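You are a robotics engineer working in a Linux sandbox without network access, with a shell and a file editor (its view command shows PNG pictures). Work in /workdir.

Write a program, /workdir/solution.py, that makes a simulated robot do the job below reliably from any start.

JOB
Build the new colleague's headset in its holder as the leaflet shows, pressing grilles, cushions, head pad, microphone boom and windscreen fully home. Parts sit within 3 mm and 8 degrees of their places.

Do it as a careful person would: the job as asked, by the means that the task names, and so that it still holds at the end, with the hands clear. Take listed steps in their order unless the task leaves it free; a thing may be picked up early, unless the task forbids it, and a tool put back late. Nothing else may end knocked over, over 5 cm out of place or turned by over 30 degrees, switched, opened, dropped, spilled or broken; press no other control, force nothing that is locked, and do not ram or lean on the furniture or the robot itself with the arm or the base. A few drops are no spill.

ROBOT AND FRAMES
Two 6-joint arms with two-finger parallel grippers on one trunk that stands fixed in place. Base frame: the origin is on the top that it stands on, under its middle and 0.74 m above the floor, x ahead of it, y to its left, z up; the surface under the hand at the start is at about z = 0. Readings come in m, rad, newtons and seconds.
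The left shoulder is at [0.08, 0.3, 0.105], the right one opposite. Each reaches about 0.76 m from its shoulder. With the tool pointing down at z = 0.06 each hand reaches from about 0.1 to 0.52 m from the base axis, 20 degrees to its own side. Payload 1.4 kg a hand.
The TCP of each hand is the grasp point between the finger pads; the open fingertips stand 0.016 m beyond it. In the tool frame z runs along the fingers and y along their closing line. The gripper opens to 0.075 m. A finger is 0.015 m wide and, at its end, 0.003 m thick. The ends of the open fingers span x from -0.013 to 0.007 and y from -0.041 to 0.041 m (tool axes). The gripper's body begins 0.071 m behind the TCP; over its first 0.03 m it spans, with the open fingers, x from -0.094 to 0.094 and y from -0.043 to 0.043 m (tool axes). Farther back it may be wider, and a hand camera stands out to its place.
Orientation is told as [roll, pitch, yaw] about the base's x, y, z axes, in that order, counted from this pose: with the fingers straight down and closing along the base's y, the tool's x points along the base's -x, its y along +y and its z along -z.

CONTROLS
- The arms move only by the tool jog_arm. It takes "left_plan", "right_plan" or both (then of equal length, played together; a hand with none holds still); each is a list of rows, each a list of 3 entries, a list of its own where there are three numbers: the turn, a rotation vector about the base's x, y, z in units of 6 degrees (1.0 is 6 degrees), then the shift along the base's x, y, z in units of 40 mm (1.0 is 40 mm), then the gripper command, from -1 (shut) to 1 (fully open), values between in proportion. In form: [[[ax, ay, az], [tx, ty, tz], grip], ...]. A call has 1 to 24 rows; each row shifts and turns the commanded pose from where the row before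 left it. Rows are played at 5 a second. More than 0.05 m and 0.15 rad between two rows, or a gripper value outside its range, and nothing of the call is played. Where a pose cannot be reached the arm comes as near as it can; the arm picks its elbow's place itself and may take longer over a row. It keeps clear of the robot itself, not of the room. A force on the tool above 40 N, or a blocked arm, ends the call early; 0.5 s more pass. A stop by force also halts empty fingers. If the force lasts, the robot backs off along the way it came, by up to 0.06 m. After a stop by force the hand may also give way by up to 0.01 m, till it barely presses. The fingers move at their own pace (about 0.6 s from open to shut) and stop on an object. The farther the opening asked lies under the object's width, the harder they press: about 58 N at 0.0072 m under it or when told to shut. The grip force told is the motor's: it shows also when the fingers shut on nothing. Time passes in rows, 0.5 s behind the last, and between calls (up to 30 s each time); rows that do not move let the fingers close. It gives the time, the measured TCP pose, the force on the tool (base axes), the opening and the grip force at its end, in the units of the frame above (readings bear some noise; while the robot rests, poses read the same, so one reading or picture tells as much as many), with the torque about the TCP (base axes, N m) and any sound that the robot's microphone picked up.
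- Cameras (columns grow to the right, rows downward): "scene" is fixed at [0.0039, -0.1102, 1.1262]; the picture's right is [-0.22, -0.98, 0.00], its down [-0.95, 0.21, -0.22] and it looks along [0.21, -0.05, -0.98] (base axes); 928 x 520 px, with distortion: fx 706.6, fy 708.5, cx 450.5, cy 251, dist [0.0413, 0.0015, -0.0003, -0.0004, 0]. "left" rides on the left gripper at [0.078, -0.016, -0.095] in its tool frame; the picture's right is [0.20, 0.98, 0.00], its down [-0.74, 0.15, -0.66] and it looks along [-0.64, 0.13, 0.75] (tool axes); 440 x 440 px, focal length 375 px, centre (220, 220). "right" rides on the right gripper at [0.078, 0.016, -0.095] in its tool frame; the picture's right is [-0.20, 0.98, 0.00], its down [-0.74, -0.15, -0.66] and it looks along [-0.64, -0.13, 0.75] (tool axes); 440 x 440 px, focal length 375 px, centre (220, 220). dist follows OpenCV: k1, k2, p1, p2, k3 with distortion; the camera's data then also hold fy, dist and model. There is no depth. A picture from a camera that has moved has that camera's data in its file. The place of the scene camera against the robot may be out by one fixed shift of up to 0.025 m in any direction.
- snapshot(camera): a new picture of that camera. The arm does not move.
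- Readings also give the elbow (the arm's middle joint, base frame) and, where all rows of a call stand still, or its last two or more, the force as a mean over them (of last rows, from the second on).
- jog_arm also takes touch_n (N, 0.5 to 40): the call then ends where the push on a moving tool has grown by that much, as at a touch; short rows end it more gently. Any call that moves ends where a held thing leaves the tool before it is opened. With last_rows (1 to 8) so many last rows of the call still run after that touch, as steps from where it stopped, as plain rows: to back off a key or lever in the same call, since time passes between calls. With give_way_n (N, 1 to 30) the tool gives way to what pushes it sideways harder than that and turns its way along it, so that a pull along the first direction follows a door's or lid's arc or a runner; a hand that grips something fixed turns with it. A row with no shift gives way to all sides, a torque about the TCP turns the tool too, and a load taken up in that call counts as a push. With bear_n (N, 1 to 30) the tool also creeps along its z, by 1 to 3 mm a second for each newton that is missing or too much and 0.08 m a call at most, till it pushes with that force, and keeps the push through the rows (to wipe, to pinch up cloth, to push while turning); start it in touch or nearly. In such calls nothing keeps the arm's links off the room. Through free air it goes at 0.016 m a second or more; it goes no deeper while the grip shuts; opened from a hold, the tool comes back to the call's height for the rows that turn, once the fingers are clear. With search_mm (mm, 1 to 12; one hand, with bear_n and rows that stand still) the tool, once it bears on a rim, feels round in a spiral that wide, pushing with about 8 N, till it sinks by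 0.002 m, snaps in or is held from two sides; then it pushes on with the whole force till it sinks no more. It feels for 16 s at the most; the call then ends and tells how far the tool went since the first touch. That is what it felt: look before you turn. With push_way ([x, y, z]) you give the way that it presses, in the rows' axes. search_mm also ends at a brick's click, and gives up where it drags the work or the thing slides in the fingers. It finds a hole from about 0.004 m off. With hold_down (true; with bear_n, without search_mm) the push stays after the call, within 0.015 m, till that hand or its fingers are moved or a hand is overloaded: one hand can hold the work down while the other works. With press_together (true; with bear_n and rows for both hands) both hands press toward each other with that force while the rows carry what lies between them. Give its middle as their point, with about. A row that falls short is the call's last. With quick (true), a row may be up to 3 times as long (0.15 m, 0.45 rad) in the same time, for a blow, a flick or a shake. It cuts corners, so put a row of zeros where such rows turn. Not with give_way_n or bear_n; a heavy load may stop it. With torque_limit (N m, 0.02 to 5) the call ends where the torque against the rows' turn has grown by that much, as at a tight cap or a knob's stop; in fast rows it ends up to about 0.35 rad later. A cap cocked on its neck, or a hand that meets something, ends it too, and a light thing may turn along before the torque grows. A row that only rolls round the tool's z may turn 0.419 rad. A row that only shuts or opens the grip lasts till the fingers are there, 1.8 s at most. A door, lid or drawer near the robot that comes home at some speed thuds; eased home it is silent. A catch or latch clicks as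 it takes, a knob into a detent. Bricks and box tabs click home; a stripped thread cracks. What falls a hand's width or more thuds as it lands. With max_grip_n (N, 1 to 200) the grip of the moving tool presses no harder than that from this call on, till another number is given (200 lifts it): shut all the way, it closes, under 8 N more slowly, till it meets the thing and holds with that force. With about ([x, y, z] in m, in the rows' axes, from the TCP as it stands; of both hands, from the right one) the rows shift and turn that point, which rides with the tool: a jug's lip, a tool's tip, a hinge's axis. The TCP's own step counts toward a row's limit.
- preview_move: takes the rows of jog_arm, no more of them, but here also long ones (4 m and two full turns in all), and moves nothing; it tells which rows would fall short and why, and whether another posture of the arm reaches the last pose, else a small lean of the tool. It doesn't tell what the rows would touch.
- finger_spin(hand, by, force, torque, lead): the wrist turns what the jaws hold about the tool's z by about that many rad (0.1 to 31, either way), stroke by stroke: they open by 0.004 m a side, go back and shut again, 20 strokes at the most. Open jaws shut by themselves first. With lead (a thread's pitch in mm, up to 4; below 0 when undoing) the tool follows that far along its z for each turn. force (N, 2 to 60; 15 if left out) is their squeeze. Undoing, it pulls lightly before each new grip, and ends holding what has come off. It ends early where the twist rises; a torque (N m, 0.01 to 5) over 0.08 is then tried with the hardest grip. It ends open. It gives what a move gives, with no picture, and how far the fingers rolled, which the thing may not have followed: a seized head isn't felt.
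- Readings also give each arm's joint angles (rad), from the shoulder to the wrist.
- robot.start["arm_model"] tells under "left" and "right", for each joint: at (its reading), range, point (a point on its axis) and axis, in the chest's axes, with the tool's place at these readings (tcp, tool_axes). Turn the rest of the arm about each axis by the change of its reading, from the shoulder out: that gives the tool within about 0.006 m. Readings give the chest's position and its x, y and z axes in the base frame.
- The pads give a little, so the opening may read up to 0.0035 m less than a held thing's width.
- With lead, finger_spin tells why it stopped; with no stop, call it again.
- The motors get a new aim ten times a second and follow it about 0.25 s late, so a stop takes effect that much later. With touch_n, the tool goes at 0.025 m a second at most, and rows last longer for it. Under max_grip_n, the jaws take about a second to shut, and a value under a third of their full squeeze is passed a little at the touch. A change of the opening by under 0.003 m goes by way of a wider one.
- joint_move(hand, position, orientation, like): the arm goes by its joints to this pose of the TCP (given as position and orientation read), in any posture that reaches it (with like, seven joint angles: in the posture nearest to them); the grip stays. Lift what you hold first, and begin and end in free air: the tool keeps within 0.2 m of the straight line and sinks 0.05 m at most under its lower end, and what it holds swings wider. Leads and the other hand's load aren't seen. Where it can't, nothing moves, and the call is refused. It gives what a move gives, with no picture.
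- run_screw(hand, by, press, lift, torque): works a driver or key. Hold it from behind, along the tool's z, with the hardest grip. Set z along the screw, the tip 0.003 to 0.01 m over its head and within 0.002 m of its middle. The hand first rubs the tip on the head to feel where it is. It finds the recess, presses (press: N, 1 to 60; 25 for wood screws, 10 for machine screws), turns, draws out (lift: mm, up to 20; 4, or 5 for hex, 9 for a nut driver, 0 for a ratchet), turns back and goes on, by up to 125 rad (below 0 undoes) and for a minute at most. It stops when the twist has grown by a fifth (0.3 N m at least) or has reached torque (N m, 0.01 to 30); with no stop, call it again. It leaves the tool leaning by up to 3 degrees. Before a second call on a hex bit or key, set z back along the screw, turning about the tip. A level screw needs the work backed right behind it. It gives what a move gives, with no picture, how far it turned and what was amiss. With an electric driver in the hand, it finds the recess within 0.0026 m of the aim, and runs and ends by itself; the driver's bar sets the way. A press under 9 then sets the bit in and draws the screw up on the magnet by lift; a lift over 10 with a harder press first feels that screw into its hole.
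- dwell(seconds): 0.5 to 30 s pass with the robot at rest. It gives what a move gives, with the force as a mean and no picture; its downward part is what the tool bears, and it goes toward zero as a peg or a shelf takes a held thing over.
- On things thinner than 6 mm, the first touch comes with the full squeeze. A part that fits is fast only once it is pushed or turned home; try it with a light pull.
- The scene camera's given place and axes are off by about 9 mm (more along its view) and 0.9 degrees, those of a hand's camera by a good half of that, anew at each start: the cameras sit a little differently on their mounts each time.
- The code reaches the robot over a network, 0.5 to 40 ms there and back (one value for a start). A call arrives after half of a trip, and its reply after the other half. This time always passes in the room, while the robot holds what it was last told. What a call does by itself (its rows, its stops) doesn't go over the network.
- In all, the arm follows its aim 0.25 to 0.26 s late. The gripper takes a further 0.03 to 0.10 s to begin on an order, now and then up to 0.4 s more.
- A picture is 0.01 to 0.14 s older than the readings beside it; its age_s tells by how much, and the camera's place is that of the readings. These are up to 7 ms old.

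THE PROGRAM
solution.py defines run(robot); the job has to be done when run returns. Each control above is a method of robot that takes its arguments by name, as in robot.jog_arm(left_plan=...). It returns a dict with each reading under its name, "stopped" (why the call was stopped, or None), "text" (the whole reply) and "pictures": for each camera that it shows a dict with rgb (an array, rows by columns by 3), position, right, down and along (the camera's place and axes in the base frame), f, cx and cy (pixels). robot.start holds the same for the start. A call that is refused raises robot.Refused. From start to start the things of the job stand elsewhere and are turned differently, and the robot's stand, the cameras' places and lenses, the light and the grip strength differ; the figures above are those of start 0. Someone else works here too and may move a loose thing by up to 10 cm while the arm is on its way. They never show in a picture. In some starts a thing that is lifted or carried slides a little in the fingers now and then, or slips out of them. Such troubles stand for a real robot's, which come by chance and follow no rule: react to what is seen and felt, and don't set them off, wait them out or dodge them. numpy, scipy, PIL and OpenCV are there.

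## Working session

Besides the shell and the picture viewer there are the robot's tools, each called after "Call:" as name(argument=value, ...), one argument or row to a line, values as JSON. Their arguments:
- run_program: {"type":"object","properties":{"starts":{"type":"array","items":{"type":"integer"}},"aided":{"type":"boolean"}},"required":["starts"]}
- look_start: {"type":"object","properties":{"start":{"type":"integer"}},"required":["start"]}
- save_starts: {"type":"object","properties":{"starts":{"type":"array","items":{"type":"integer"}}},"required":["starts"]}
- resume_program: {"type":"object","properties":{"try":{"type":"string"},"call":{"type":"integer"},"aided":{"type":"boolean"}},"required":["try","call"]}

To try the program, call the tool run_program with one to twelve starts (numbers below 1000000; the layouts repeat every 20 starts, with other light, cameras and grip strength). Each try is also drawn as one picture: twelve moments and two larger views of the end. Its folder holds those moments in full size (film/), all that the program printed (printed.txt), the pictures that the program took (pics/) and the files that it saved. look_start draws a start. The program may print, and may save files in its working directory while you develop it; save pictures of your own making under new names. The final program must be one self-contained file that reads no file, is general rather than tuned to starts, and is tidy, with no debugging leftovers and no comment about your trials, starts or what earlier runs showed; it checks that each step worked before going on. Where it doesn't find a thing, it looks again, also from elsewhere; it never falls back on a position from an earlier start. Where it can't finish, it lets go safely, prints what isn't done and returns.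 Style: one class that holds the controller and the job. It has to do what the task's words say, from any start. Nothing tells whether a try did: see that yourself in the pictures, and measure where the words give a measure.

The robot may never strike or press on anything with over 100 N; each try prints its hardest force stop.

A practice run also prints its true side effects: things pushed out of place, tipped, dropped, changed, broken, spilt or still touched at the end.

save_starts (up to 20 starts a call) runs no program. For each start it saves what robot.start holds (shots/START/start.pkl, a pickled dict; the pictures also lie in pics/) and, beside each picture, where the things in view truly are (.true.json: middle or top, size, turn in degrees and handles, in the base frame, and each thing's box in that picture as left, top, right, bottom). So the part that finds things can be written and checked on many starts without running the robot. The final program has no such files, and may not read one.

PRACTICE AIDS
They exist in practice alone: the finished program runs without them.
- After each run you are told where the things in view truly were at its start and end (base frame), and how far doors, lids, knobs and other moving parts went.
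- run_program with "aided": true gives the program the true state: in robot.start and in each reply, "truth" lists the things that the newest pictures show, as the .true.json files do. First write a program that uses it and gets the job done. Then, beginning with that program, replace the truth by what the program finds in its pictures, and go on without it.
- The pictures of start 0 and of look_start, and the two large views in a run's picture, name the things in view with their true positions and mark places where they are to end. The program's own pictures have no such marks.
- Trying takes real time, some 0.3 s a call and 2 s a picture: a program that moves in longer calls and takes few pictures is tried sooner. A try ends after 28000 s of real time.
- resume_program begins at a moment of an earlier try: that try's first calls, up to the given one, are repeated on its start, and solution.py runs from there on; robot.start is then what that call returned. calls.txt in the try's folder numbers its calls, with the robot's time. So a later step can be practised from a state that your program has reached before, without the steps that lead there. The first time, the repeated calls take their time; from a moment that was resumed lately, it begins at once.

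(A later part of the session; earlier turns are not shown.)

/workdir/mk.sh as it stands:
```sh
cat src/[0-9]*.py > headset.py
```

```bash
cd /workdir && sh mk.sh && wc -l headset.py src/*.py && ls && cat shim.py && cat devrun.py && ls runs | tail -20
```

```text
  1617 headset.py
   119 src/1_geometry.py
   261 src/2_shapes.py
   246 src/3_pictures.py
   347 src/4_control.py
   208 src/5_seeing.py
   277 src/6_handling.py
   155 src/7_building.py
     4 src/9_run.py
  3234 total
__pycache__
aims.py
atlib.py
ba.py
ba0.py
ba_band.py
ba_boom.py
ba_views.py
calls.py
collect.py
detgal.py
dettest.py
dev.py
devrun.py
devview.py
dt2.py
dt3.py
ed.py
exp.py
explib.py
feas.py
finger.pkl
fitfinger.py
fitholder.py
fitparts.py
gal.py
gr.py
headset.py
headset033.py
holder.pkl
kin.py
lastpics.py
mk.sh
mkstate.py
parts.pkl
pics
pics.py
poses0.pkl
prev.py
reachmap.py
rectv.py
refit.py
rep.py
replay.py
runs
shim.py
shots
show.py
slides.py
solution.py
src
src_ctx4
src_ctx5
src_ctx6
start0
surveys.py
survtest.py
svlib.py
t.py
tools.py
tr.sh
v
vis.py
zoom.py
import sys; sys.path.insert(0,'/workdir')
from devrun import *
def job(b):
    b.build()
def run(robot): go(robot,job)
"""Dev shim: records every call for offline replay, logs fits."""
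import sys,pickle,shutil,os,time,traceback; sys.path.insert(0,'/workdir')
import numpy as np
np.set_printoptions(precision=3,suppress=True,linewidth=200)
class Recorder:
    def __init__(s,robot):
        s.r=robot; s.start=robot.start; s.Refused=robot.Refused; s.calls=[]; shutil.copy('/workdir/headset.py','headset_used.py')
    def __getattr__(s,name):
        def call(**kw):
            r=getattr(s.r,name)(**kw)
            s.calls.append((name,kw,{k:({c:{a:b for a,b in p.items() if a!='rgb'} for c,p in v.items()} if k=='pictures' else v) for k,v in r.items() if k!='text' or r.get('stopped')}))
            return r
        return call
    def save(s): pickle.dump((s.start,s.calls),open('calls.pkl','wb'))
def piclist(folder,calls):
    import glob
    f=sorted((p for p in glob.glob(folder+'/pics/*.png') if not os.path.basename(p).startswith('000')),key=lambda p:int(os.path.basename(p).split('_')[0]))
    k=[i+1 for i,c in enumerate(calls) if c[0]=='snapshot']
    return dict(zip(k,f[-len(k):] if len(f)>len(k) else f))
class Replay:
    Refused=type('Refused',(Exception,),{})
    def __init__(s,folder):
        s.folder=folder; s.start,s.all=pickle.load(open(folder+'/calls.pkl','rb')); s.calls=[]; s.pics=piclist(folder,s.all)
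    def __getattr__(s,name):
        import cv2
        def call(**kw):
            if len(s.calls)>=len(s.all): raise SystemExit
            n,k,r=s.all[len(s.calls)]; s.calls.append((n,k,r))
            if n!=name: print('DIVERGED at',len(s.calls),n,name); raise SystemExit
            r=dict(r); r['pictures']={c:{**p,'rgb':cv2.imread(s.pics[len(s.calls)])[...,::-1].copy()} for c,p in r.get('pictures',{}).items()}
            return r
        return call
def traced(H,robot,out):
    """Subclass of the builder that writes what it does to out."""
    B=H.HeadsetBuilder; last={}
    def log(*a): print(f'[{len(robot.calls)}]',*a,file=out,flush=True)
    if not hasattr(H,'_bf'): H._bf=H.best_fit
    def bf(*a): last['f']=H._bf(*a); last['a']=a; last.setdefault('all',[]).append((last['f'],a)); return last['f']
    H.best_fit=bf
    class T(B):
        def learn(s,view,shape,seen_as,*a,**k):
            last['all']=[]; x0=s.x.copy(); G=seen_as(s.x); ok=B.learn(s,view,shape,seen_as,*a,**k); N=seen_as(s.x)
            f,last['a']=min(last['all'],key=lambda fa:np.linalg.norm(H.step_between(fa[0].pose,N)*(1,1,1,.03,.03,.03))) if ok else max(last['all'],key=lambda fa:fa[0].support); d=H.step_between(G,f.pose)*1000
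            log('  learn',sys._getframe(1).f_code.co_name,('ok' if f is last['all'][0][0] else 'WIDE %.2f'%last['all'][0][0].support) if ok else 'NO','sup %.2f n %d surp %.0f'%(f.support,f.count,f.surprise),d.round(1))
            if hasattr(T,'hook'): T.hook(s,view,shape,f,ok,sys._getframe(1).f_code.co_name)
            return ok
        def play(s,arm,aims,*a,**k):
            try: ok=B.play(s,arm,aims,*a,**k)
            except InterruptedError:
                log('  DROP',arm.held.name,s.reading['stopped'],'w %.1f'%(s.width(arm)*1000),(s.tool(arm)@s.part())[:3,3],'inH',(H.inverse(s.holder())@s.tool(arm)@s.part())[:3,3],s.reading.get('heard','')); raise
            if s.reading.get('heard'): log('  HEARD',s.reading['heard'])
            if not ok: log('  PLAY CUT',s.reading['stopped'],[(k,v) for k,v in s.reading.items() if 'reach' in k])
            return ok
        def press(s,arm,T,point,force):
            r=B.press(s,arm,T,point,force); log('  press %.0f'%np.linalg.norm(force),'F',np.round(s.reading[arm.name+'_ft_force'],1)); return r
        def see_work(s,arm):
            r=B.see_work(s,arm); st=H.STEPS[len(s.mounted)]
            if arm.held is not None:
                e=H.step_between(st.seat@st.kind.spins,H.inverse(s.holder())@s.tool(arm)@s.part()); e=e[np.linalg.norm(e[:,3:],axis=1).argmin()]
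                log('  work',r,(e*1000).round(1),'w %.1f'%(s.width(arm)*1000))
            return r
        def feel_table(s,arm):
            z=s.tool(arm,s.x*1)[2,3]; x0=s.x.copy(); r=B.feel_table(s,arm); log('  FEEL',r,'shift %.1f'%((s.tool(arm,x0)[2,3]-s.tool(arm)[2,3])*1000),'tip now %.1f'%(H.carry(s.tool(arm),[H.TIPS])[0,2]*1000),'F',s.robot.calls[-2][2][arm.name+'_ft_force'],'mount',((s.x-x0)[arm.first+H.MOUNT[:3]]*1000).round(1)); return r
        def sits(s,arm,step,seat):
            r=B.sits(s,arm,step,seat)
            if hasattr(s,'checked'): log('  CHECK',r,step.kind.name,'%.2f %d'%s.checked[:2],s.checked[2].round(1))
            return r
        def mount(s,arm,step):
            if 'calls.pkl' not in os.listdir('.') and os.path.basename(os.getcwd())!='tmp': dump(s,'s%d_%d'%(len(s.mounted),len(robot.calls)),False)
            return T._mount(s,arm,step)
    def wrap(name):
        f=getattr(B,name)
        def g(s,*a,**k):
            d=' '.join(getattr(getattr(v,'kind',v),'name','') for v in a if not isinstance(v,(np.ndarray,list))); log('>',name,d); r=f(s,*a,**k)
            if isinstance(r,(bool,np.bool_,float,str)) or r is None: log('<',name,r)
            return r
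        setattr(T,'_mount' if name=='mount' else name,g)
    for n in TRACE:
        if hasattr(B,n): wrap(n)
    T.log=staticmethod(log); T.last=last
    return T
TRACE='poke calibrate glance search pick drag put_down mount line_up push_home follow_drop rummage flip carry_out'.split()
def go(robot,job,**more):
    import headset as H
    R=Recorder(robot); T=traced(H,R,open('trace.txt','w')); t=time.process_time()
    try: job(T(R))
    except RuntimeError as e: print('ERR',e)
    finally: R.save(); print('cpu %.0f'%(time.process_time()-t))

def dump(b,name,say=True):
    """Saves the builder's state for resume_program (call number = len(calls)+base)."""
    import headset as H
    class P(pickle.Pickler):
        def persistent_id(s,o):
            for i,k in enumerate(H.KINDS):
                if o is k: return ('k',i)
            for i,k in enumerate(H.STEPS):
                if o is k: return ('s',i)
    P(open(name+'.state','wb')).dump({k:v for k,v in vars(b).items() if k!='robot'}); b.log('STATE',name)
    if say: print('state',name,'at call',len(b.robot.calls))
def restore(b,path):
    import headset as H
    class U(pickle.Unpickler):
        def persistent_load(s,p): return (H.KINDS if p[0]=='k' else H.STEPS)[p[1]]
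    vars(b).update(U(open(path,'rb')).load())
def truth(b,name,near=None):
    """True place of the named thing in the newest pictures of an aided run."""
    for n,k,r in b.robot.calls[::-1]:
        if n=='snapshot' and 'truth' in r:
            t=[t for t in r['truth'] if t['name']==name]
            return t
028_start0
029_start4
030_start0
031_start10
031_start12
031_start15
031_start16
031_start25
031_start29
031_start3
031_start7
032_start12
033_start10
033_start12
033_start15
033_start16
033_start25
033_start29
033_start7
033_start8
```

```bash
cd /workdir && cat src/1_geometry.py src/2_shapes.py
```

```text
"""Builds the headset in its holder, step by step as the leaflet shows."""
from types import SimpleNamespace as Record

import cv2
import numpy as np
from scipy.ndimage import grey_opening
from scipy.sparse.csgraph import dijkstra
from scipy.spatial.transform import Rotation

MM = 1e-3
DEG = np.pi / 180
UP = np.array([0.0, 0.0, 1.0])
DOWN = np.diag([-1.0, 1.0, -1.0, 1.0])


# ---------------------------------------------------------------- poses (4 x 4, also stacked)

def pose(p=(0, 0, 0), R=np.eye(3)):
    p = np.asarray(p, float)
    T = np.zeros(np.broadcast_shapes(p.shape[:-1], R.shape[:-2]) + (4, 4))
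    T[..., :3, :3], T[..., :3, 3], T[..., 3, 3] = R, p, 1
    return T


def turn(vector):
    vector = np.array(vector, float)
    return Rotation.from_rotvec(vector.reshape(-1, 3)).as_matrix().reshape(vector.shape + (3,))


def spun(axis, angles):
    return pose(R=turn(np.multiply.outer(angles, np.eye(3)[axis])))


def flat(x, y, yaw=0.0, z=0.0):
    return pose(np.stack(np.broadcast_arrays(x, y, z), -1)) @ spun(2, yaw)


def heading(T):
    return np.arctan2(T[..., 1, 0], T[..., 0, 0])


def inverse(T):
    R = np.swapaxes(T[..., :3, :3], -1, -2)
    return pose(-(R @ T[..., :3, 3:])[..., 0], R)


def carry(T, points):
    return np.asarray(points, float) @ np.swapaxes(T[..., :3, :3], -1, -2) + T[..., None, :3, 3]


def shifted(T, way):
    return pose(T[..., :3, 3] + way, T[..., :3, :3])


def nudge(T, step):
    """T shifted by step[:3] and turned about its own origin by step[3:], in the outer axes."""
    return pose(T[..., :3, 3] + step[..., :3], turn(step[..., 3:]) @ T[..., :3, :3])


def step_between(A, B):
    R = B[..., :3, :3] @ np.swapaxes(A[..., :3, :3], -1, -2)
    vector = Rotation.from_matrix(R.reshape(-1, 3, 3)).as_rotvec().reshape(R.shape[:-1])
    return np.concatenate([B[..., :3, 3] - A[..., :3, 3], vector], -1)


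def distance(A, B):
    return np.linalg.norm(A[..., :3, 3] - B[..., :3, 3], axis=-1)


def spread(shift, angle):
    """The covariance of a nudge with these deviations along and about the three axes."""
    return np.diag(np.square(np.r_[np.broadcast_to(shift, 3), np.broadcast_to(angle, 3)]))


# ---------------------------------------------------------------- kinematics

JOINTS = [0, 1, 3, 4, 5, 6]
SHOULDER_OFFSET, WRIST_OFFSET, WRIST = 0.02, 0.0739, (-0.0441, 0.0, -0.1663)


def arm_model(given, chest):
    axis = np.array(given["axis"])[JOINTS]
    return Record(at=np.array(given["at"])[JOINTS], limits=np.array(given["range"])[JOINTS],
                  point=np.array(given["point"])[JOINTS] + chest, axis=axis / np.linalg.norm(axis, axis=1)[:, None],
                  tool=pose(np.add(given["tcp"], chest), Rotation.from_matrix(given["tool_axes"]).as_matrix().T))


def forward(model, q):
    """The tool's pose, a point on each joint's axis and the Jacobian at these joint angles."""
    R, t, points, axes = np.eye(3), np.zeros(np.shape(q)[:-1] + (3,)), [], []
    for point, axis, angle in zip(model.point, model.axis, np.moveaxis(q - model.at, -1, 0)):
        K = np.cross(np.eye(3), axis)
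        points.append(R @ point + t)
        R = R @ (np.eye(3) + np.multiply.outer(np.sin(angle), K) + np.multiply.outer(1 - np.cos(angle), K @ K))
        axes.append(R @ axis)
        t = points[-1] - R @ point
    tool, points, axes = pose(t, R) @ model.tool, np.stack(points, -2), np.stack(axes, -2)
    jacobian = np.concatenate([np.cross(axes, tool[..., None, :3, 3] - points), axes], -1)
    return Record(tool=tool, points=points, axes=axes, jacobian=np.swapaxes(jacobian, -1, -2))


def backward(model, T, offsets=0.0):
    """Joint readings for tool poses, and how far they stay from the joints' limits (below 0: out of reach)."""
    upper, fore = np.diff(model.point[1:4], axis=0)
    crook = model.at[1] + model.at[2] - np.arctan2(np.hypot(*fore[:2]), fore[2])
    upper, fore = np.linalg.norm(upper), np.linalg.norm(fore)
    mirror = np.diag([1, np.sign(model.axis[0, 2]), 1, 1])
    T = mirror @ shifted(T, -np.r_[model.point[0, :2], model.point[1, 2]]) @ mirror
    x, y, z = np.moveaxis(carry(T, [WRIST])[..., 0, :], -1, 0)
    yaw = np.arctan2(y, x)
    R = spun(2, -yaw) @ T
    pitch = np.arctan2(R[..., 0, 2], R[..., 2, 2]) % (2 * np.pi)
    r, z = np.hypot(x, y) - SHOULDER_OFFSET - WRIST_OFFSET * np.sin(pitch), z - WRIST_OFFSET * np.cos(pitch)
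    bend = np.arccos(np.clip((r * r + z * z - upper ** 2 - fore ** 2) / (2 * upper * fore), -1, 1))
    shoulder = np.arctan2(r, z) - np.arctan2(fore * np.sin(bend), upper + fore * np.cos(bend))
    q = np.stack([yaw, shoulder, bend + crook, pitch - shoulder - bend - crook,
                  np.arccos(np.clip(R[..., 1, 2], -1, 1)), np.arctan2(R[..., 1, 0], R[..., 1, 1])], -1) - offsets
    room = np.minimum(q - model.limits[:, 0], model.limits[:, 1] - q).min(-1)
    return q, np.minimum(room, (bend - 0.2) / 2)


# ---------------------------------------------------------------- shapes (given in mm)

# A tone is the mix of log red, green and blue that is higher inside a piece than around it.
TONES = {"dark": (-.4, -.4, -.4), "light": (.4, .4, .4), "warm": (2, 0, -2), "green": (-1, 2, -1),
         "blue": (-1.5, 0, 1.5), "red": (1.5, -1.5, 0), "orange": (1, 0, -1), "any": (0, 0, 0)}


def piece(points, tone, layer, facing=None):
    """A convex piece. Pieces of one layer merge, a higher layer hides a lower one. With facing
    (a direction and a cosine) it shows only from that side."""
    return Record(points=np.asarray(points, float) * MM, tone=tone, layer=layer, facing=facing)


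def placed(shape, T, lift=0):
    return [Record(points=carry(T, p.points), tone=p.tone, layer=p.layer + lift,
                   facing=p.facing and (T[:3, :3] @ p.facing[0], p.facing[1])) for p in shape]


def box(xs, ys, zs):
    return np.array([(x, y, z) for x in xs for y in ys for z in zs], float)


def rounded_box(xs, ys, zs, radius):
    sides = box(*[(-1, 1)] * 3)
    ways = box(*[(0, 1)] * 3)[1:]
    return np.vstack([box(xs, ys, zs) + sides * radius * (way / np.linalg.norm(way) - 1) for way in ways])


def lathe(profile, centre=(0, 0, 0), axis=2, sides=48):
    """The rings (radius, height) of a round body."""
    a = np.arange(sides) * 2 * np.pi / sides
    rings = [np.c_[r * np.cos(a), r * np.sin(a), np.full(sides, h)] for r, h in profile]
    return np.roll(np.vstack(rings), axis - 2, axis=1) + centre


def ring(radius, z=0, centre=(0, 0, 0), count=12):
    return lathe([(radius, z)], centre, sides=count)


def finger_shape(opening):
    tip = [(6, .1, 16), (-6, .1, 16), (6.2, 2.9, 16), (-6, 2, 16)]
    mid = [(7.2, 0, -11), (6.4, 7.6, -11), (-28.5, .7, -11), (-28.5, 3, -11)]
    top = [(10, 1, -38), (6.9, 18.5, -38), (-52.5, 2.7, -38), (-52.5, 10, -38)]
    root = [(14, 0, -52), (14, 21, -52), (-90, 0, -52), (-90, 10, -52)]
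    return [piece((np.array(points) + (0, opening / 2 / MM, 0)) * (1, side, 1), tone, 1)
            for side in (-1, 1) for points, tone in ((tip + mid, "dark"), (mid + top, "dark"), (top + root, None))]


# The holder's frame has its origin on the table midway between the cups; x points to the band's top.
CUP = 50
BAND = np.array([(35.4, 58.2), (53.9, 69), (78.1, 77), (103.4, 80.1), (117.4, 78), (131.9, 70.8),
                 (144.3, 58.2), (150.9, 43.8), (152.7, 30.3)])
BAND = np.r_[BAND, BAND[::-1] * (1, -1)]
PLATE_SHAPE = [piece(rounded_box((-35.7, 169.3), (-99.8, 99.8), (0, 30), 2.5), "warm", 1)]


def frame_shape():
    """The headset's band and the socket for the boom."""
    shape = [piece(box((-46.6, -25), (CUP - 7.5, CUP + 7.5), (31.1, 43.5)), "dark", 2),
             piece(lathe([(3, -46.6)], (0, CUP, 37), axis=0, sides=24), "light", 3, ((-1, 0, 0), 0.2))]
    for a, b in zip(BAND, BAND[1:]):
        across = (b - a)[::-1] * (1, -1) * 2.3 / np.linalg.norm(b - a)
        shape.append(piece([(*(p + k * across), z) for p in (a, b) for k in (-1, 1) for z in (30.4, 51.4)], "dark", 2))
    return shape


def cup_shape(side, depth):
    """A cup; depth counts the parts in it, which hide more and more of it."""
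    shape = [piece(lathe([(28.8, 30), (28.8, 44.3)]), "dark", 2), piece(lathe([(25.5, 44), (25.5, 50)]), "dark", 2)]
    if depth < 3:
        shape += [piece(lathe([(25.5, 50)]), "light", 3), piece(lathe([(22.3, 50)]), "dark", 4)]
        for T in spun(2, np.arange(45, 360, 90) * DEG):
            shape += [piece(carry(T, box((18.4, 22.6), (-2.6, 2.6), (50,))), "light", 7),
                      piece(carry(T, box((15.9, 18.4), (-2.6, 2.6), (46,))), "light", 6)]
    if depth < 2:
        x, y = (8.4, 12.4) if side > 0 else (6.9, 12.9)
        for k in (-1, 1):
            shape += [piece(box((k * x, k * (x + 3)), (-8, 8), (36.9,)), "light", 5, ((.3 * k, 0, .95), 0.8)),
                      piece(box((-5, 5), (k * y, k * (y + 3)), (36.9,)), "light", 5, ((0, .3 * k, .95), 0.8))]
        shape.append(piece(ring(3, 34.2, count=16), "green" if side > 0 else "blue", 5, (UP, 0.7)))
    return placed(shape, pose((0, side * CUP * MM, 0)))


# The cups' walls in segments, to tell which of them stand between a camera and a part.
CUP_WALLS = [piece(carry(T, box(xs, ys, (40, 50))), None, 1) for side in (-1, 1)
             for xs, ys, first, pitch in (((22.3, 25.5), (-4.5, 4.5), 0, 20), ((17.5, 22.6), (-2.6, 2.6), 45, 90))
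             for T in flat(0, side * CUP, np.arange(first, 360, pitch) * DEG)]


def grille_shape():
    holes = np.vstack([ring(4.71 * k, 0, count=max(6 * k, 1)) for k in range(4)])
    return [piece(lathe([(25.6, 0), (25.5, 8.5), (23.7, 10)]), "any", 1)] + [
        piece(ring(1.24, 10, hole, 10), "dark", 2, (UP, 0.2)) for hole in holes]


def line(xs, y, z):
    return box(np.linspace(*xs, 6), np.atleast_1d(y), (z,))


HOLDER_MARKS = [("pale", box((60, 90, 120), (-35, 0, 35), (30,))),
                ("dark", np.r_[ring(22, 46, (0, CUP, 0), 8), ring(22, 46, (0, -CUP, 0), 8)]),
                ("thing", line((-25, 155), (-90, 90), 30)), ("pale", box((-25, -10, 5, 20), (-8, 8), (30,))),
                ("near dark", np.c_[BAND, np.full(len(BAND), 42)]),
                ("not thing", np.r_[line((-25, 155), (-125, 125), 0), box((-65,), (-80, -40, 0, 80), (0,))])]

# The leaflet's frame has its origin at the middle of its lower edge; x points behind it.
LEAFLET_FACE = spun(1, 30 * DEG)
LEAFLET_SHAPE = [piece(carry(LEAFLET_FACE, box((0, 2), (-210, 210), (0, 305))), "any", 1)]
LEAFLET_MARKS = [(colour, carry(LEAFLET_FACE, box((0,), ys, zs))) for colour, ys, zs in (
    ("pale", np.linspace(-150, 150, 6), (20, 45, 100, 200)), ("pale", (-195,), (15, 40, 70, 110, 170, 240)),
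    ("pale", (195,), (15, 40, 70, 110, 170, 240)), ("not pale", (-228, 228), (10, 30, 60, 100, 150)))]
LEAFLET_MARKS.append(("table", box((-18,), (-200, -175, -150, -125, 125, 150, 175, 200), (0,))))


PADS, TIPS = np.array([0, 0, 0.012]), np.array([0, 0, 0.016])
RAKE_TILTS = np.radians([-30, 0, 20, 32, 42, 49, 54, 58, 61])
TILTS = np.radians([0, 8, -8, 16, -16, 24, -24, 31])


def part_kind(name, size, shape, marks, pinch, width, yaws=(0,), spins=(0,), sides=(0,), lying=False):
    """A kind of part. Its frame lies at the middle of its foot, or on its axis (x) where it lies on its side.
    marks: the colours that give it away; pinch: where the fingers' ends take it; width: how wide it is there;
    yaws: the turns that look different; spins: the turns about its axis that change nothing;
    sides: the turns of the hand from which it may be taken."""
    size = np.array(size) * MM
    raised = np.outer(4 * np.cos(TILTS) + 6 * abs(np.sin(TILTS)) - 4, UP)
    grips = pose((pinch + raised) * MM) @ spun(2, np.radians(sides))[:, None] @ spun(1, -TILTS) @ DOWN @ pose(-PADS)
    return Record(name=name, size=size, shape=shape, marks=marks, grips=grips.reshape(-1, 4, 4), width=width * MM,
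                  wide=min(width + 22, 75) * MM, ajar=(1.12 * width + 1.1) * MM, pinch=np.array(pinch) * MM,
                  yaws=np.radians(yaws), spins=spun(0 if lying else 2, np.radians(spins)), lying=lying,
                  round=size[0] == size[1], rest=size[2] / 2 * lying, nose=size * (lying / 2, 0, 0),
                  middle=pose((0, 0, size[2] / 2 * (not lying))))


ANY_TURN, HALF_TURN, ANY_ROLL = range(0, 360, 10), (0, 180), range(-60, 61, 10)
BOARD = part_kind(
    "radio board", (24, 16, 11),
    [piece(box((-12, 12), (-8, 8), (0, 2)), "green", 1), piece(box((-7.35, 7.35), (-5.75, 5.75), (2, 10.6)), "green", 1),
     piece(box((-7.35, 7.35), (-5.75, 5.75), (10.6,)), "light", 2, (UP, 0.1))],
    [("green", ring(4, 8)), ("table", ring(24))], (-2, 0, 10), 12, range(0, 180, 20), HALF_TURN)
BATTERY = part_kind(
    "battery", (25, 13, 11), [piece(rounded_box((-12.5, 12.5), (-6.5, 6.5), (0, 11), 1.5), "blue", 1)],
    [("blue", ring(4, 7)), ("table", ring(24))], (-2, 0, 10), 13, range(0, 180, 20), HALF_TURN)
SPEAKER = part_kind(
    "speaker", (36, 36, 11),
    [piece(lathe([(18, .9), (18, 9.3), (17.5, 11)]), "any", 1), piece(ring(15.6, 11.2, count=48), "orange", 2)],
    [("orange", np.r_[ring(6, 11), ring(12, 11)]), ("not orange", ring(20, 11)), ("table", ring(31))],
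    (0, 0, 10), 36, spins=ANY_TURN)
GRILLE = part_kind(
    "grille", (51, 51, 10), grille_shape(),
    [("grey", ring(20, 10)), ("table", ring(37)), ("thing", ring(8, 10)), ("not orange", ring(8, 10))],
    (0, 0, 7.5), 51, range(0, 60, 15), ANY_TURN)
CUSHION = part_kind(
    "cushion", (58, 58, 26), [piece(lathe([(28.7, 0), (29, 4), (29, 18), (28.3, 22), (25.7, 25), (22, 26)]), "dark", 1)],
    [("dark", ring(22, 20)), ("table", ring(47)), ("not dark", ring(36))], (0, 0, 14), 58, spins=ANY_TURN)
PAD = part_kind(
    "head pad", (52, 23, 24),
    [piece(box((-25.6, 25.6), (0, 11.5), (21.5, 24)), "any", 2), piece(box((-25.6, 25.6), (8.4, 11.5), (1, 24)), "any", 2),
     piece(box((-25.6, 25.6), (0, 11.5), (24,)), "any", 3, (UP, 0.1)),
     piece(rounded_box((-26, 26), (-11.5, 2.5), (0, 23.6), 3.6), "red", 2)],
    [("red", line((-20, 20), -6, 22)), ("not red", line((-20, 20), 6, 24)), ("thing", line((-20, 20), 6, 24)),
     ("table", np.r_[line((-24, 24), (-30, 30), 0), box((-42, 42), (-8, 8), (0,))])], (0, 0, 13), 23, ANY_TURN, sides=HALF_TURN)
BOOM = part_kind(
    "microphone boom", (129, 12, 12),
    [piece(lathe([(1.7, 50.4), (1.7, 61.3), (0.6, 63.7)], axis=0, sides=16), "warm", 1),
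     piece(lathe([(3.8, 22.4), (5.9, 26.2), (5.9, 50.4)], axis=0, sides=24), "dark", 2),
     piece(lathe([(3.1, -43.3), (3.1, 22.4)], axis=0, sides=16), "warm", 2),
     piece(lathe([(4.1, -66.4), (6, -64), (6, -46.3), (4, -43.3)], axis=0, sides=24), "warm", 2)],
    [("dark", line((29, 47), 0, 0)), ("table", line((-60, 50), (-17, 17), -3)), ("near thing", line((-60, 10), 0, 0)),
     ("not dark", line((-60, -44), 0, 2)), ("table", box((-78, 76), (-4, 4), (-3,)))],
    (34, 0, 0.5), 12, range(0, 360, 5), ANY_ROLL, HALF_TURN, lying=True)
WINDSCREEN = part_kind(
    "windscreen", (30, 23, 23),
    [piece(lathe([(3.2, -15), (6.8, -13), (9.4, -10), (10.8, -6), (11.2, -1), (10.8, 5), (10.5, 10), (8.8, 14.2)],
                 axis=0, sides=32), "orange", 1),
     piece(lathe([(6, 14.2)], axis=0, sides=24), "dark", 2, ((1, 0, 0), 0.25))],
    [("orange", ring(6, 2)), ("not orange", ring(20)), ("table", ring(29, -8))],
    (0, 0, -2), 22.5, range(0, 360, 30), ANY_ROLL, HALF_TURN, lying=True)
KINDS = (BOARD, BATTERY, SPEAKER, GRILLE, CUSHION, PAD, BOOM, WINDSCREEN)


def step(kind, place, stroke, forces, poke=None, yaw=0, way=-UP, lean=45, leeway=20, wobble=0):
    """place, yaw: a part's seat in the holder's frame; stroke, way: how far and which way it goes in; forces: the
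    pushes (N) to try in turn; lean: how far the hand may lean there; leeway: how far the part may have slid in the
    fingers; wobble: by how much a stuck part is rocked. Parts that snap in have a poke: where on them the
    fingertips can press, and how far apart."""
    x, y, z = np.array(place) * MM
    return Record(kind=kind, seat=flat(x, y, yaw * DEG, z), stroke=stroke * MM, way=np.array(way, float), forces=forces,
                  snaps=poke is not None, poke=poke and np.array(poke) * MM, lean=lean * DEG, leeway=leeway * MM,
                  wobble=wobble * DEG)


GENTLY, FIRMLY = (0, 2, 4), (0, 3, 6, 9, 12, 15, 18, 21)
STEPS = [*[step(kind, (0, y, 34), 3, GENTLY, yaw=90, lean=12, leeway=3) for kind, y in ((BOARD, CUP), (BATTERY, -CUP))],
         *[step(SPEAKER, (0, y, 46), 4, GENTLY, lean=26) for y in (CUP, -CUP)],
         *[step(GRILLE, (0, y, 50), 7, FIRMLY, (0, 0, 10, 6)) for y in (CUP, -CUP)],
         *[step(CUSHION, (0, y, 44.3), 16, FIRMLY, (0, 0, 26, 42)) for y in (CUP, -CUP)],
         step(PAD, (147.2, 0, 32), 19.5, FIRMLY, (0, 5, 24, 4), yaw=-90),
         step(BOOM, (-97.2, CUP, 37), 13.5, FIRMLY, (-71, 0, -4, 2), way=(1, 0, 0), lean=62),
         step(WINDSCREEN, (-159, CUP, 37), 20, (0, 3, 5, *[7] * 5, *[10] * 6), (-19, 0, -4, 2), way=(1, 0, 0), wobble=4.5)]


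# ---------------------------------------------------------------- room taken by things

def solid(T, size, rounding=0.0):
    """A box around T whose upright edges are rounded."""
    return Record(back=inverse(T), half=np.array(size) / 2 - (rounding, rounding, 0), rounding=rounding)


TRUNK = [solid(pose(), (0.11, 0.11, 0.16), 0.055), solid(pose((-0.04, 0, 0.3)), (0.14, 0.07, 0.5))]


FOOT_PLATE = np.array([80, 205, 6])


def part_solid(kind, T):
    return solid(T @ kind.middle, kind.size, kind.size[0] / 2 * kind.round)


def gaps(solids, points):
    """The distance of each point from the nearest solid."""
    least = np.full(points.shape[:-1], 1.0)
    for s in solids:
        x, y, z = np.moveaxis(abs(points @ s.back[:3, :3].T + s.back[:3, 3]) - s.half, -1, 0)
        side = np.hypot(np.maximum(x, 0), np.maximum(y, 0)) + np.minimum(np.maximum(x, y), 0) - s.rounding
        least = np.minimum(least, np.hypot(np.maximum(side, 0), np.maximum(z, 0)) + np.minimum(np.maximum(side, z), 0))
    return least


def hand_balls(side, opening):
    """Balls (x, y, z, radius) in the tool's frame: those of the fingers, and those of the rest of the hand."""
    rows = ((4.5, -4.5, 2, 14.5, 1.5), (4.5, -10, 3, 9, 2), (4, -15, 4, 3, 2.4), (3.5, -20, 4, -4, 2.8), (3, -25, 5, -11, 3.4),
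            (2, -31, 4, -18, 4.6), (2, -36, 5, -26, 6), (1, -45, 4, -35, 8), (0, -56, 4, -45, 10))
    finger = np.array([(x, radius + opening / 2 / MM, z, radius) for front, back, count, z, thick in rows
                       for x, radius in np.linspace((front, thick), (back, max(1.5, thick / 2)), count)]) * MM
    body = [(x, y, -78, 22) for x in (-78, -44, -10) for y in (-24, 24)]
    body += [(78, 16 * side, -95, 27), (35, 8 * side, -112, 14), (-44, 0, -120, 40), (-44, 0, -165, 40)]
    return np.r_[finger, finger * (1, -1, 1, 1)], np.array(body) * MM


def link_balls(points):
    """Balls along an arm's links, from the foot to the wrist, given the points on its joints' axes."""
    centres = [points[..., a, :] * (1 - t) + points[..., a + 1, :] * t
               for a, ts in ((0, (-0.7, 0)), (1, (0, 0.2, 0.4, 0.6, 0.8)), (2, (0, 0.25, 0.5, 0.75)), (3, (0, 1))) for t in ts]
    return np.stack(centres, -2), np.array([42, 48, 52, 35, 35, 35, 40, 50, 45, 42, 42, 45, 42]) * MM


def arm_balls(model, side, q):
    """Centres and radii of the balls that make up a whole arm, the fingers as one."""
    state, body = forward(model, q), np.r_[hand_balls(side, 0)[1], [(-0.015, 0, -0.025, 0.05)]]
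    links, radii = link_balls(state.points)
    return np.r_[links, carry(state.tool, body[:, :3])], np.r_[radii, body[:, 3]]


def part_balls(kind):
    radius = kind.size[1:].min() / 2
    spans = [np.linspace(-1, 1, int(np.ceil(half / radius))) * (half - radius) for half in kind.size / 2]
    centres = carry(kind.middle, box(*spans))
    return np.c_[centres, np.full(len(centres), radius)]
```

Call:
run_program(
  starts=[7,12,29,8,25,13,19,4],
)

```text
start 7: the program ran to its end; ended at 866 s after 655 calls; force stops 0; side effects: none; picture: runs/034_start7/film.png
truly, at the start (base frame, m): radio board middle [0.117, -0.179, 0.006], turned -170.0 degrees; headset battery middle [0.539, -0.532, 0.006], turned 63.0 degrees; speaker middle [0.136, 0.036, 0.006], turned 83.0 degrees; speaker middle [0.581, -0.193, 0.006], turned 90.0 degrees; ear cushion middle [0.248, 0.035, 0.013], turned 75.0 degrees; speaker grille middle [0.449, -0.418, 0.005], turned -156.0 degrees; ear cushion middle [0.457, -0.283, 0.013], turned -120.0 degrees; head pad middle [0.41, -0.333, 0.012], turned -32.0 degrees; microphone boom middle [0.273, 0.214, 0.006], turned 11.0 degrees; foam windscreen middle [0.575, -0.411, 0.011], turned 81.0 degrees; headset frame middle [0.378, -0.117, 0.041], turned -45.0 degrees; leaflet middle [0.558, 0.063, 0.133], turned -45.0 degrees
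truly, at the end (base frame, m): speaker grille middle [0.374, -0.191, 0.055], turned -156.0 degrees; ear cushion middle [0.374, -0.191, 0.057], turned 100.0 degrees; speaker grille middle [0.305, -0.119, 0.055], turned -86.0 degrees; ear cushion middle [0.305, -0.119, 0.057], turned -55.0 degrees; head pad middle [0.446, -0.053, 0.044], turned -46.0 degrees; microphone boom middle [0.235, -0.187, 0.037], turned -46.0 degrees; foam windscreen middle [0.19, -0.229, 0.037], turned -46.0 degrees; headset frame middle [0.379, -0.118, 0.041], turned -46.0 degrees
cpu 84

start 12: the program ran to its end; ended at 2667 s after 1029 calls; force stops 0; side effects: none; picture: runs/034_start12/film.png
truly, at the start (base frame, m): radio board middle [0.136, -0.11, 0.006], turned 172.0 degrees; headset battery middle [0.254, -0.339, 0.006], turned 32.0 degrees; speaker middle [0.247, 0.148, 0.006], turned 19.0 degrees; speaker middle [0.401, -0.434, 0.006], turned 97.0 degrees; speaker grille middle [0.131, 0.007, 0.005], turned -69.0 degrees; ear cushion middle [0.24, 0.253, 0.013], turned 7.0 degrees; speaker grille middle [0.067, -0.498, 0.005], turned -116.0 degrees; ear cushion middle [0.291, -0.616, 0.013], turned -164.0 degrees; head pad middle [0.205, -0.4, 0.012], turned -58.0 degrees; microphone boom middle [0.466, 0.106, 0.006], turned 2.0 degrees; foam windscreen middle [0.443, -0.597, 0.011], turned -26.0 degrees; headset frame middle [0.334, -0.2, 0.041], turned -90.0 degrees; leaflet middle [0.577, -0.204, 0.133], turned -88.0 degrees
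truly, at the end (base frame, m): radio board middle [0.178, -0.125, 0.006], turned 9.0 degrees; speaker middle [0.247, 0.148, 0.006], turned 19.0 degrees; speaker middle [0.401, -0.434, 0.006], turned 97.0 degrees; speaker grille middle [0.131, 0.007, 0.005], turned -69.0 degrees; ear cushion middle [0.24, 0.253, 0.013], turned 7.0 degrees; speaker grille middle [0.067, -0.498, 0.005], turned -116.0 degrees; ear cushion middle [0.291, -0.616, 0.013], turned -164.0 degrees; microphone boom middle [0.466, 0.106, 0.006], turned 2.0 degrees; foam windscreen middle [0.443, -0.597, 0.011], turned -26.0 degrees; headset frame middle [0.334, -0.2, 0.041], turned -90.0 degrees
Stopped: no radio board was found within reach. Not mounted: radio board, battery, speaker, speaker, grille, grille, cushion, cushion, head pad, microphone boom, windscreen
cpu 492

start 29: the program ran to its end; ended at 1252 s after 555 calls; force stops 0; side effects: none; picture: runs/034_start29/film.png
truly, at the start (base frame, m): radio board middle [0.394, 0.318, 0.006], turned -1.0 degrees; headset battery middle [0.036, 0.097, 0.006], turned 94.0 degrees; speaker middle [0.44, 0.486, 0.006], turned -149.0 degrees; speaker middle [0.246, -0.111, 0.006], turned 146.0 degrees; speaker grille middle [0.622, 0.554, 0.005], turned -89.0 degrees; ear cushion middle [0.552, 0.162, 0.013], turned 119.0 degrees; speaker grille middle [0.298, -0.226, 0.005], turned 33.0 degrees; ear cushion middle [0.144, 0.059, 0.013], turned 180.0 degrees; head pad middle [0.167, 0.213, 0.012], turned -159.0 degrees; microphone boom middle [0.578, 0.388, 0.006], turned -63.0 degrees; foam windscreen middle [0.188, -0.06, 0.011], turned -6.0 degrees; leaflet middle [0.558, -0.063, 0.133], turned -135.0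 degrees; headset frame middle [0.378, 0.117, 0.041], turned -135.0 degrees
truly, at the end (base frame, m): speaker middle [0.304, 0.121, 0.052], turned -139.0 degrees; speaker grille middle [0.622, 0.554, 0.005], turned -89.0 degrees; ear cushion middle [0.552, 0.162, 0.013], turned 119.0 degrees; speaker grille middle [0.375, 0.192, 0.055], turned 56.0 degrees; ear cushion middle [0.179, 0.068, 0.013], turned 179.0 degrees; head pad middle [0.167, 0.213, 0.012], turned -159.0 degrees; microphone boom middle [0.578, 0.388, 0.006], turned -63.0 degrees; foam windscreen middle [0.188, -0.06, 0.011], turned -6.0 degrees; headset frame middle [0.378, 0.118, 0.041], turned -134.0 degrees
Stopped: no grille was found within reach. Not mounted: grille, cushion, cushion, head pad, microphone boom, windscreen
cpu 151

start 8: the program ran to its end; ended at 937 s after 633 calls; force stops 0; side effects: none; picture: runs/034_start8/film.png
truly, at the start (base frame, m): headset battery middle [0.379, -0.53, 0.006], turned 116.0 degrees; speaker middle [0.017, 0.108, 0.006], turned -12.0 degrees; speaker middle [0.475, -0.317, 0.006], turned 113.0 degrees; speaker grille middle [0.195, -0.03, 0.005], turned 68.0 degrees; ear cushion middle [0.215, 0.07, 0.013], turned 27.0 degrees; speaker grille middle [0.346, -0.417, 0.005], turned -73.0 degrees; ear cushion middle [0.715, -0.195, 0.013], turned 102.0 degrees; head pad middle [0.544, -0.348, 0.012], turned 139.0 degrees; microphone boom middle [0.186, 0.206, 0.006], turned 31.0 degrees; foam windscreen middle [0.665, -0.284, 0.011], turned 22.0 degrees; headset frame middle [0.378, -0.117, 0.041], turned -45.0 degrees; leaflet middle [0.563, 0.057, 0.133], turned -45.0 degrees
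truly, at the end (base frame, m): speaker grille middle [0.305, -0.119, 0.055], turned 55.0 degrees; ear cushion middle [0.305, -0.119, 0.057], turned 45.0 degrees; ear cushion middle [0.376, -0.19, 0.057], turned 82.0 degrees; head pad middle [0.445, -0.05, 0.044], turned -45.0 degrees; microphone boom middle [0.236, -0.188, 0.037], turned -45.0 degrees; foam windscreen middle [0.193, -0.232, 0.036], turned -45.0 degrees; headset frame middle [0.379, -0.116, 0.041], turned -45.0 degrees
cpu 108

start 25: the program ran to its end; ended at 1130 s after 806 calls; force stops 1, the hardest at 40 N; side effects: none; picture: runs/034_start25/film.png
truly, at the start (base frame, m): radio board middle [0.762, 0.395, 0.006], turned -150.0 degrees; headset battery middle [0.132, 0.162, 0.006], turned 72.0 degrees; speaker middle [0.787, 0.318, 0.006], turned -172.0 degrees; speaker middle [0.179, 0.138, 0.006], turned 33.0 degrees; speaker grille middle [0.232, 0.226, 0.005], turned 148.0 degrees; ear cushion middle [0.433, 0.346, 0.013], turned 69.0 degrees; speaker grille middle [0.194, 0.043, 0.005], turned 152.0 degrees; ear cushion middle [-0.026, -0.135, 0.013], turned -147.0 degrees; head pad middle [0.164, -0.054, 0.012], turned 165.0 degrees; microphone boom middle [0.604, 0.237, 0.006], turned -37.0 degrees; foam windscreen middle [0.161, -0.229, 0.011], turned -70.0 degrees; headset frame middle [0.378, 0.117, 0.041], turned -135.0 degrees; leaflet middle [0.558, -0.063, 0.133], turned -135.0 degrees
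truly, at the end (base frame, m): speaker grille middle [0.303, 0.121, 0.055], turned -176.0 degrees; ear cushion middle [0.376, 0.19, 0.057], turned 61.0 degrees; speaker grille middle [0.376, 0.19, 0.055], turned -176.0 degrees; ear cushion middle [0.303, 0.121, 0.057], turned -70.0 degrees; head pad middle [0.442, 0.049, 0.044], turned -136.0 degrees; microphone boom middle [0.308, 0.261, 0.038], turned -136.0 degrees; foam windscreen middle [0.266, 0.305, 0.038], turned -136.0 degrees; headset frame middle [0.377, 0.116, 0.041], turned -136.0 degrees
cpu 85

start 13: the program ran to its end; ended at 743 s after 560 calls; force stops 0; side effects: none; picture: runs/034_start13/film.png
truly, at the start (base frame, m): radio board middle [0.123, 0.167, 0.006], turned 170.0 degrees; headset battery middle [0.29, -0.277, 0.006], turned 115.0 degrees; speaker middle [0.232, -0.185, 0.006], turned -106.0 degrees; speaker middle [0.49, -0.293, 0.006], turned -8.0 degrees; speaker grille middle [0.104, -0.091, 0.005], turned 126.0 degrees; ear cushion middle [0.261, 0.023, 0.013], turned -79.0 degrees; speaker grille middle [0.379, -0.416, 0.005], turned -8.0 degrees; ear cushion middle [0.52, -0.556, 0.013], turned -25.0 degrees; head pad middle [0.552, -0.432, 0.012], turned 134.0 degrees; microphone boom middle [0.086, 0.09, 0.006], turned 58.0 degrees; foam windscreen middle [0.676, -0.285, 0.011], turned 84.0 degrees; headset frame middle [0.378, -0.117, 0.041], turned -45.0 degrees; leaflet middle [0.489, 0.102, 0.133], turned -45.0 degrees
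truly, at the end (base frame, m): speaker grille middle [0.305, -0.119, 0.055], turned 134.0 degrees; ear cushion middle [0.305, -0.119, 0.057], turned -118.0 degrees; speaker grille middle [0.375, -0.191, 0.055], turned 24.0 degrees; ear cushion middle [0.375, -0.191, 0.057], turned 1.0 degrees; head pad middle [0.445, -0.052, 0.044], turned -46.0 degrees; microphone boom middle [0.235, -0.188, 0.037], turned -46.0 degrees; foam windscreen middle [0.191, -0.23, 0.037], turned -46.0 degrees; headset frame middle [0.379, -0.117, 0.041], turned -46.0 degrees
cpu 62

start 19: the program ran to its end; ended at 957 s after 694 calls; force stops 0; side effects: none; picture: runs/034_start19/film.png
truly, at the start (base frame, m): radio board middle [0.146, 0.231, 0.006], turned -84.0 degrees; headset battery middle [0.268, -0.46, 0.006], turned 116.0 degrees; speaker middle [0.27, 0.141, 0.006], turned 167.0 degrees; speaker middle [0.498, -0.605, 0.006], turned 105.0 degrees; speaker grille middle [0.061, -0.16, 0.005], turned -114.0 degrees; ear cushion middle [0.237, -0.023, 0.013], turned 179.0 degrees; speaker grille middle [0.226, -0.599, 0.005], turned -33.0 degrees; ear cushion middle [0.124, -0.503, 0.013], turned 43.0 degrees; head pad middle [0.267, -0.392, 0.012], turned 7.0 degrees; microphone boom middle [0.388, 0.092, 0.006], turned -3.0 degrees; foam windscreen middle [0.357, -0.466, 0.011], turned 1.0 degrees; headset frame middle [0.284, -0.2, 0.041], turned -90.0 degrees
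truly, at the end (base frame, m): speaker grille middle [0.231, -0.15, 0.055], turned -60.0 degrees; ear cushion middle [0.231, -0.15, 0.057], turned -173.0 degrees; speaker grille middle [0.231, -0.25, 0.055], turned -70.0 degrees; ear cushion middle [0.231, -0.25, 0.057], turned 36.0 degrees; head pad middle [0.379, -0.2, 0.044], turned -91.0 degrees; microphone boom middle [0.134, -0.149, 0.037], turned -91.0 degrees; foam windscreen middle [0.073, -0.147, 0.037], turned -91.0 degrees; headset frame middle [0.285, -0.2, 0.041], turned -90.0 degrees
cpu 92

start 4: the program ran to its end; ended at 774 s after 566 calls; force stops 0; side effects: none; picture: runs/034_start4/film.png
truly, at the start (base frame, m): radio board middle [0.117, 0.174, 0.006], turned -33.0 degrees; headset battery middle [0.133, -0.356, 0.006], turned 68.0 degrees; speaker middle [0.214, 0.065, 0.006], turned -63.0 degrees; speaker middle [0.248, -0.306, 0.006], turned 33.0 degrees; speaker grille middle [0.353, 0.169, 0.005], turned -104.0 degrees; ear cushion middle [0.1, -0.012, 0.013], turned 13.0 degrees; speaker grille middle [0.177, -0.182, 0.005], turned 36.0 degrees; ear cushion middle [0.284, -0.51, 0.013], turned 104.0 degrees; head pad middle [0.401, -0.375, 0.012], turned 122.0 degrees; microphone boom middle [0.296, 0.275, 0.006], turned -32.0 degrees; foam windscreen middle [0.253, -0.439, 0.011], turned 3.0 degrees; headset frame middle [0.334, -0.1, 0.041], turned -90.0 degrees; leaflet middle [0.589, -0.1, 0.133], turned -90.0 degrees
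truly, at the end (base frame, m): speaker grille middle [0.281, -0.05, 0.055], turned -142.0 degrees; ear cushion middle [0.281, -0.05, 0.057], turned -15.0 degrees; speaker grille middle [0.279, -0.15, 0.055], turned -1.0 degrees; ear cushion middle [0.279, -0.15, 0.057], turned 141.0 degrees; head pad middle [0.427, -0.104, 0.044], turned -91.0 degrees; microphone boom middle [0.183, -0.047, 0.037], turned -92.0 degrees; foam windscreen middle [0.122, -0.045, 0.037], turned -92.0 degrees; headset frame middle [0.334, -0.101, 0.041], turned -91.0 degrees
cpu 62
```

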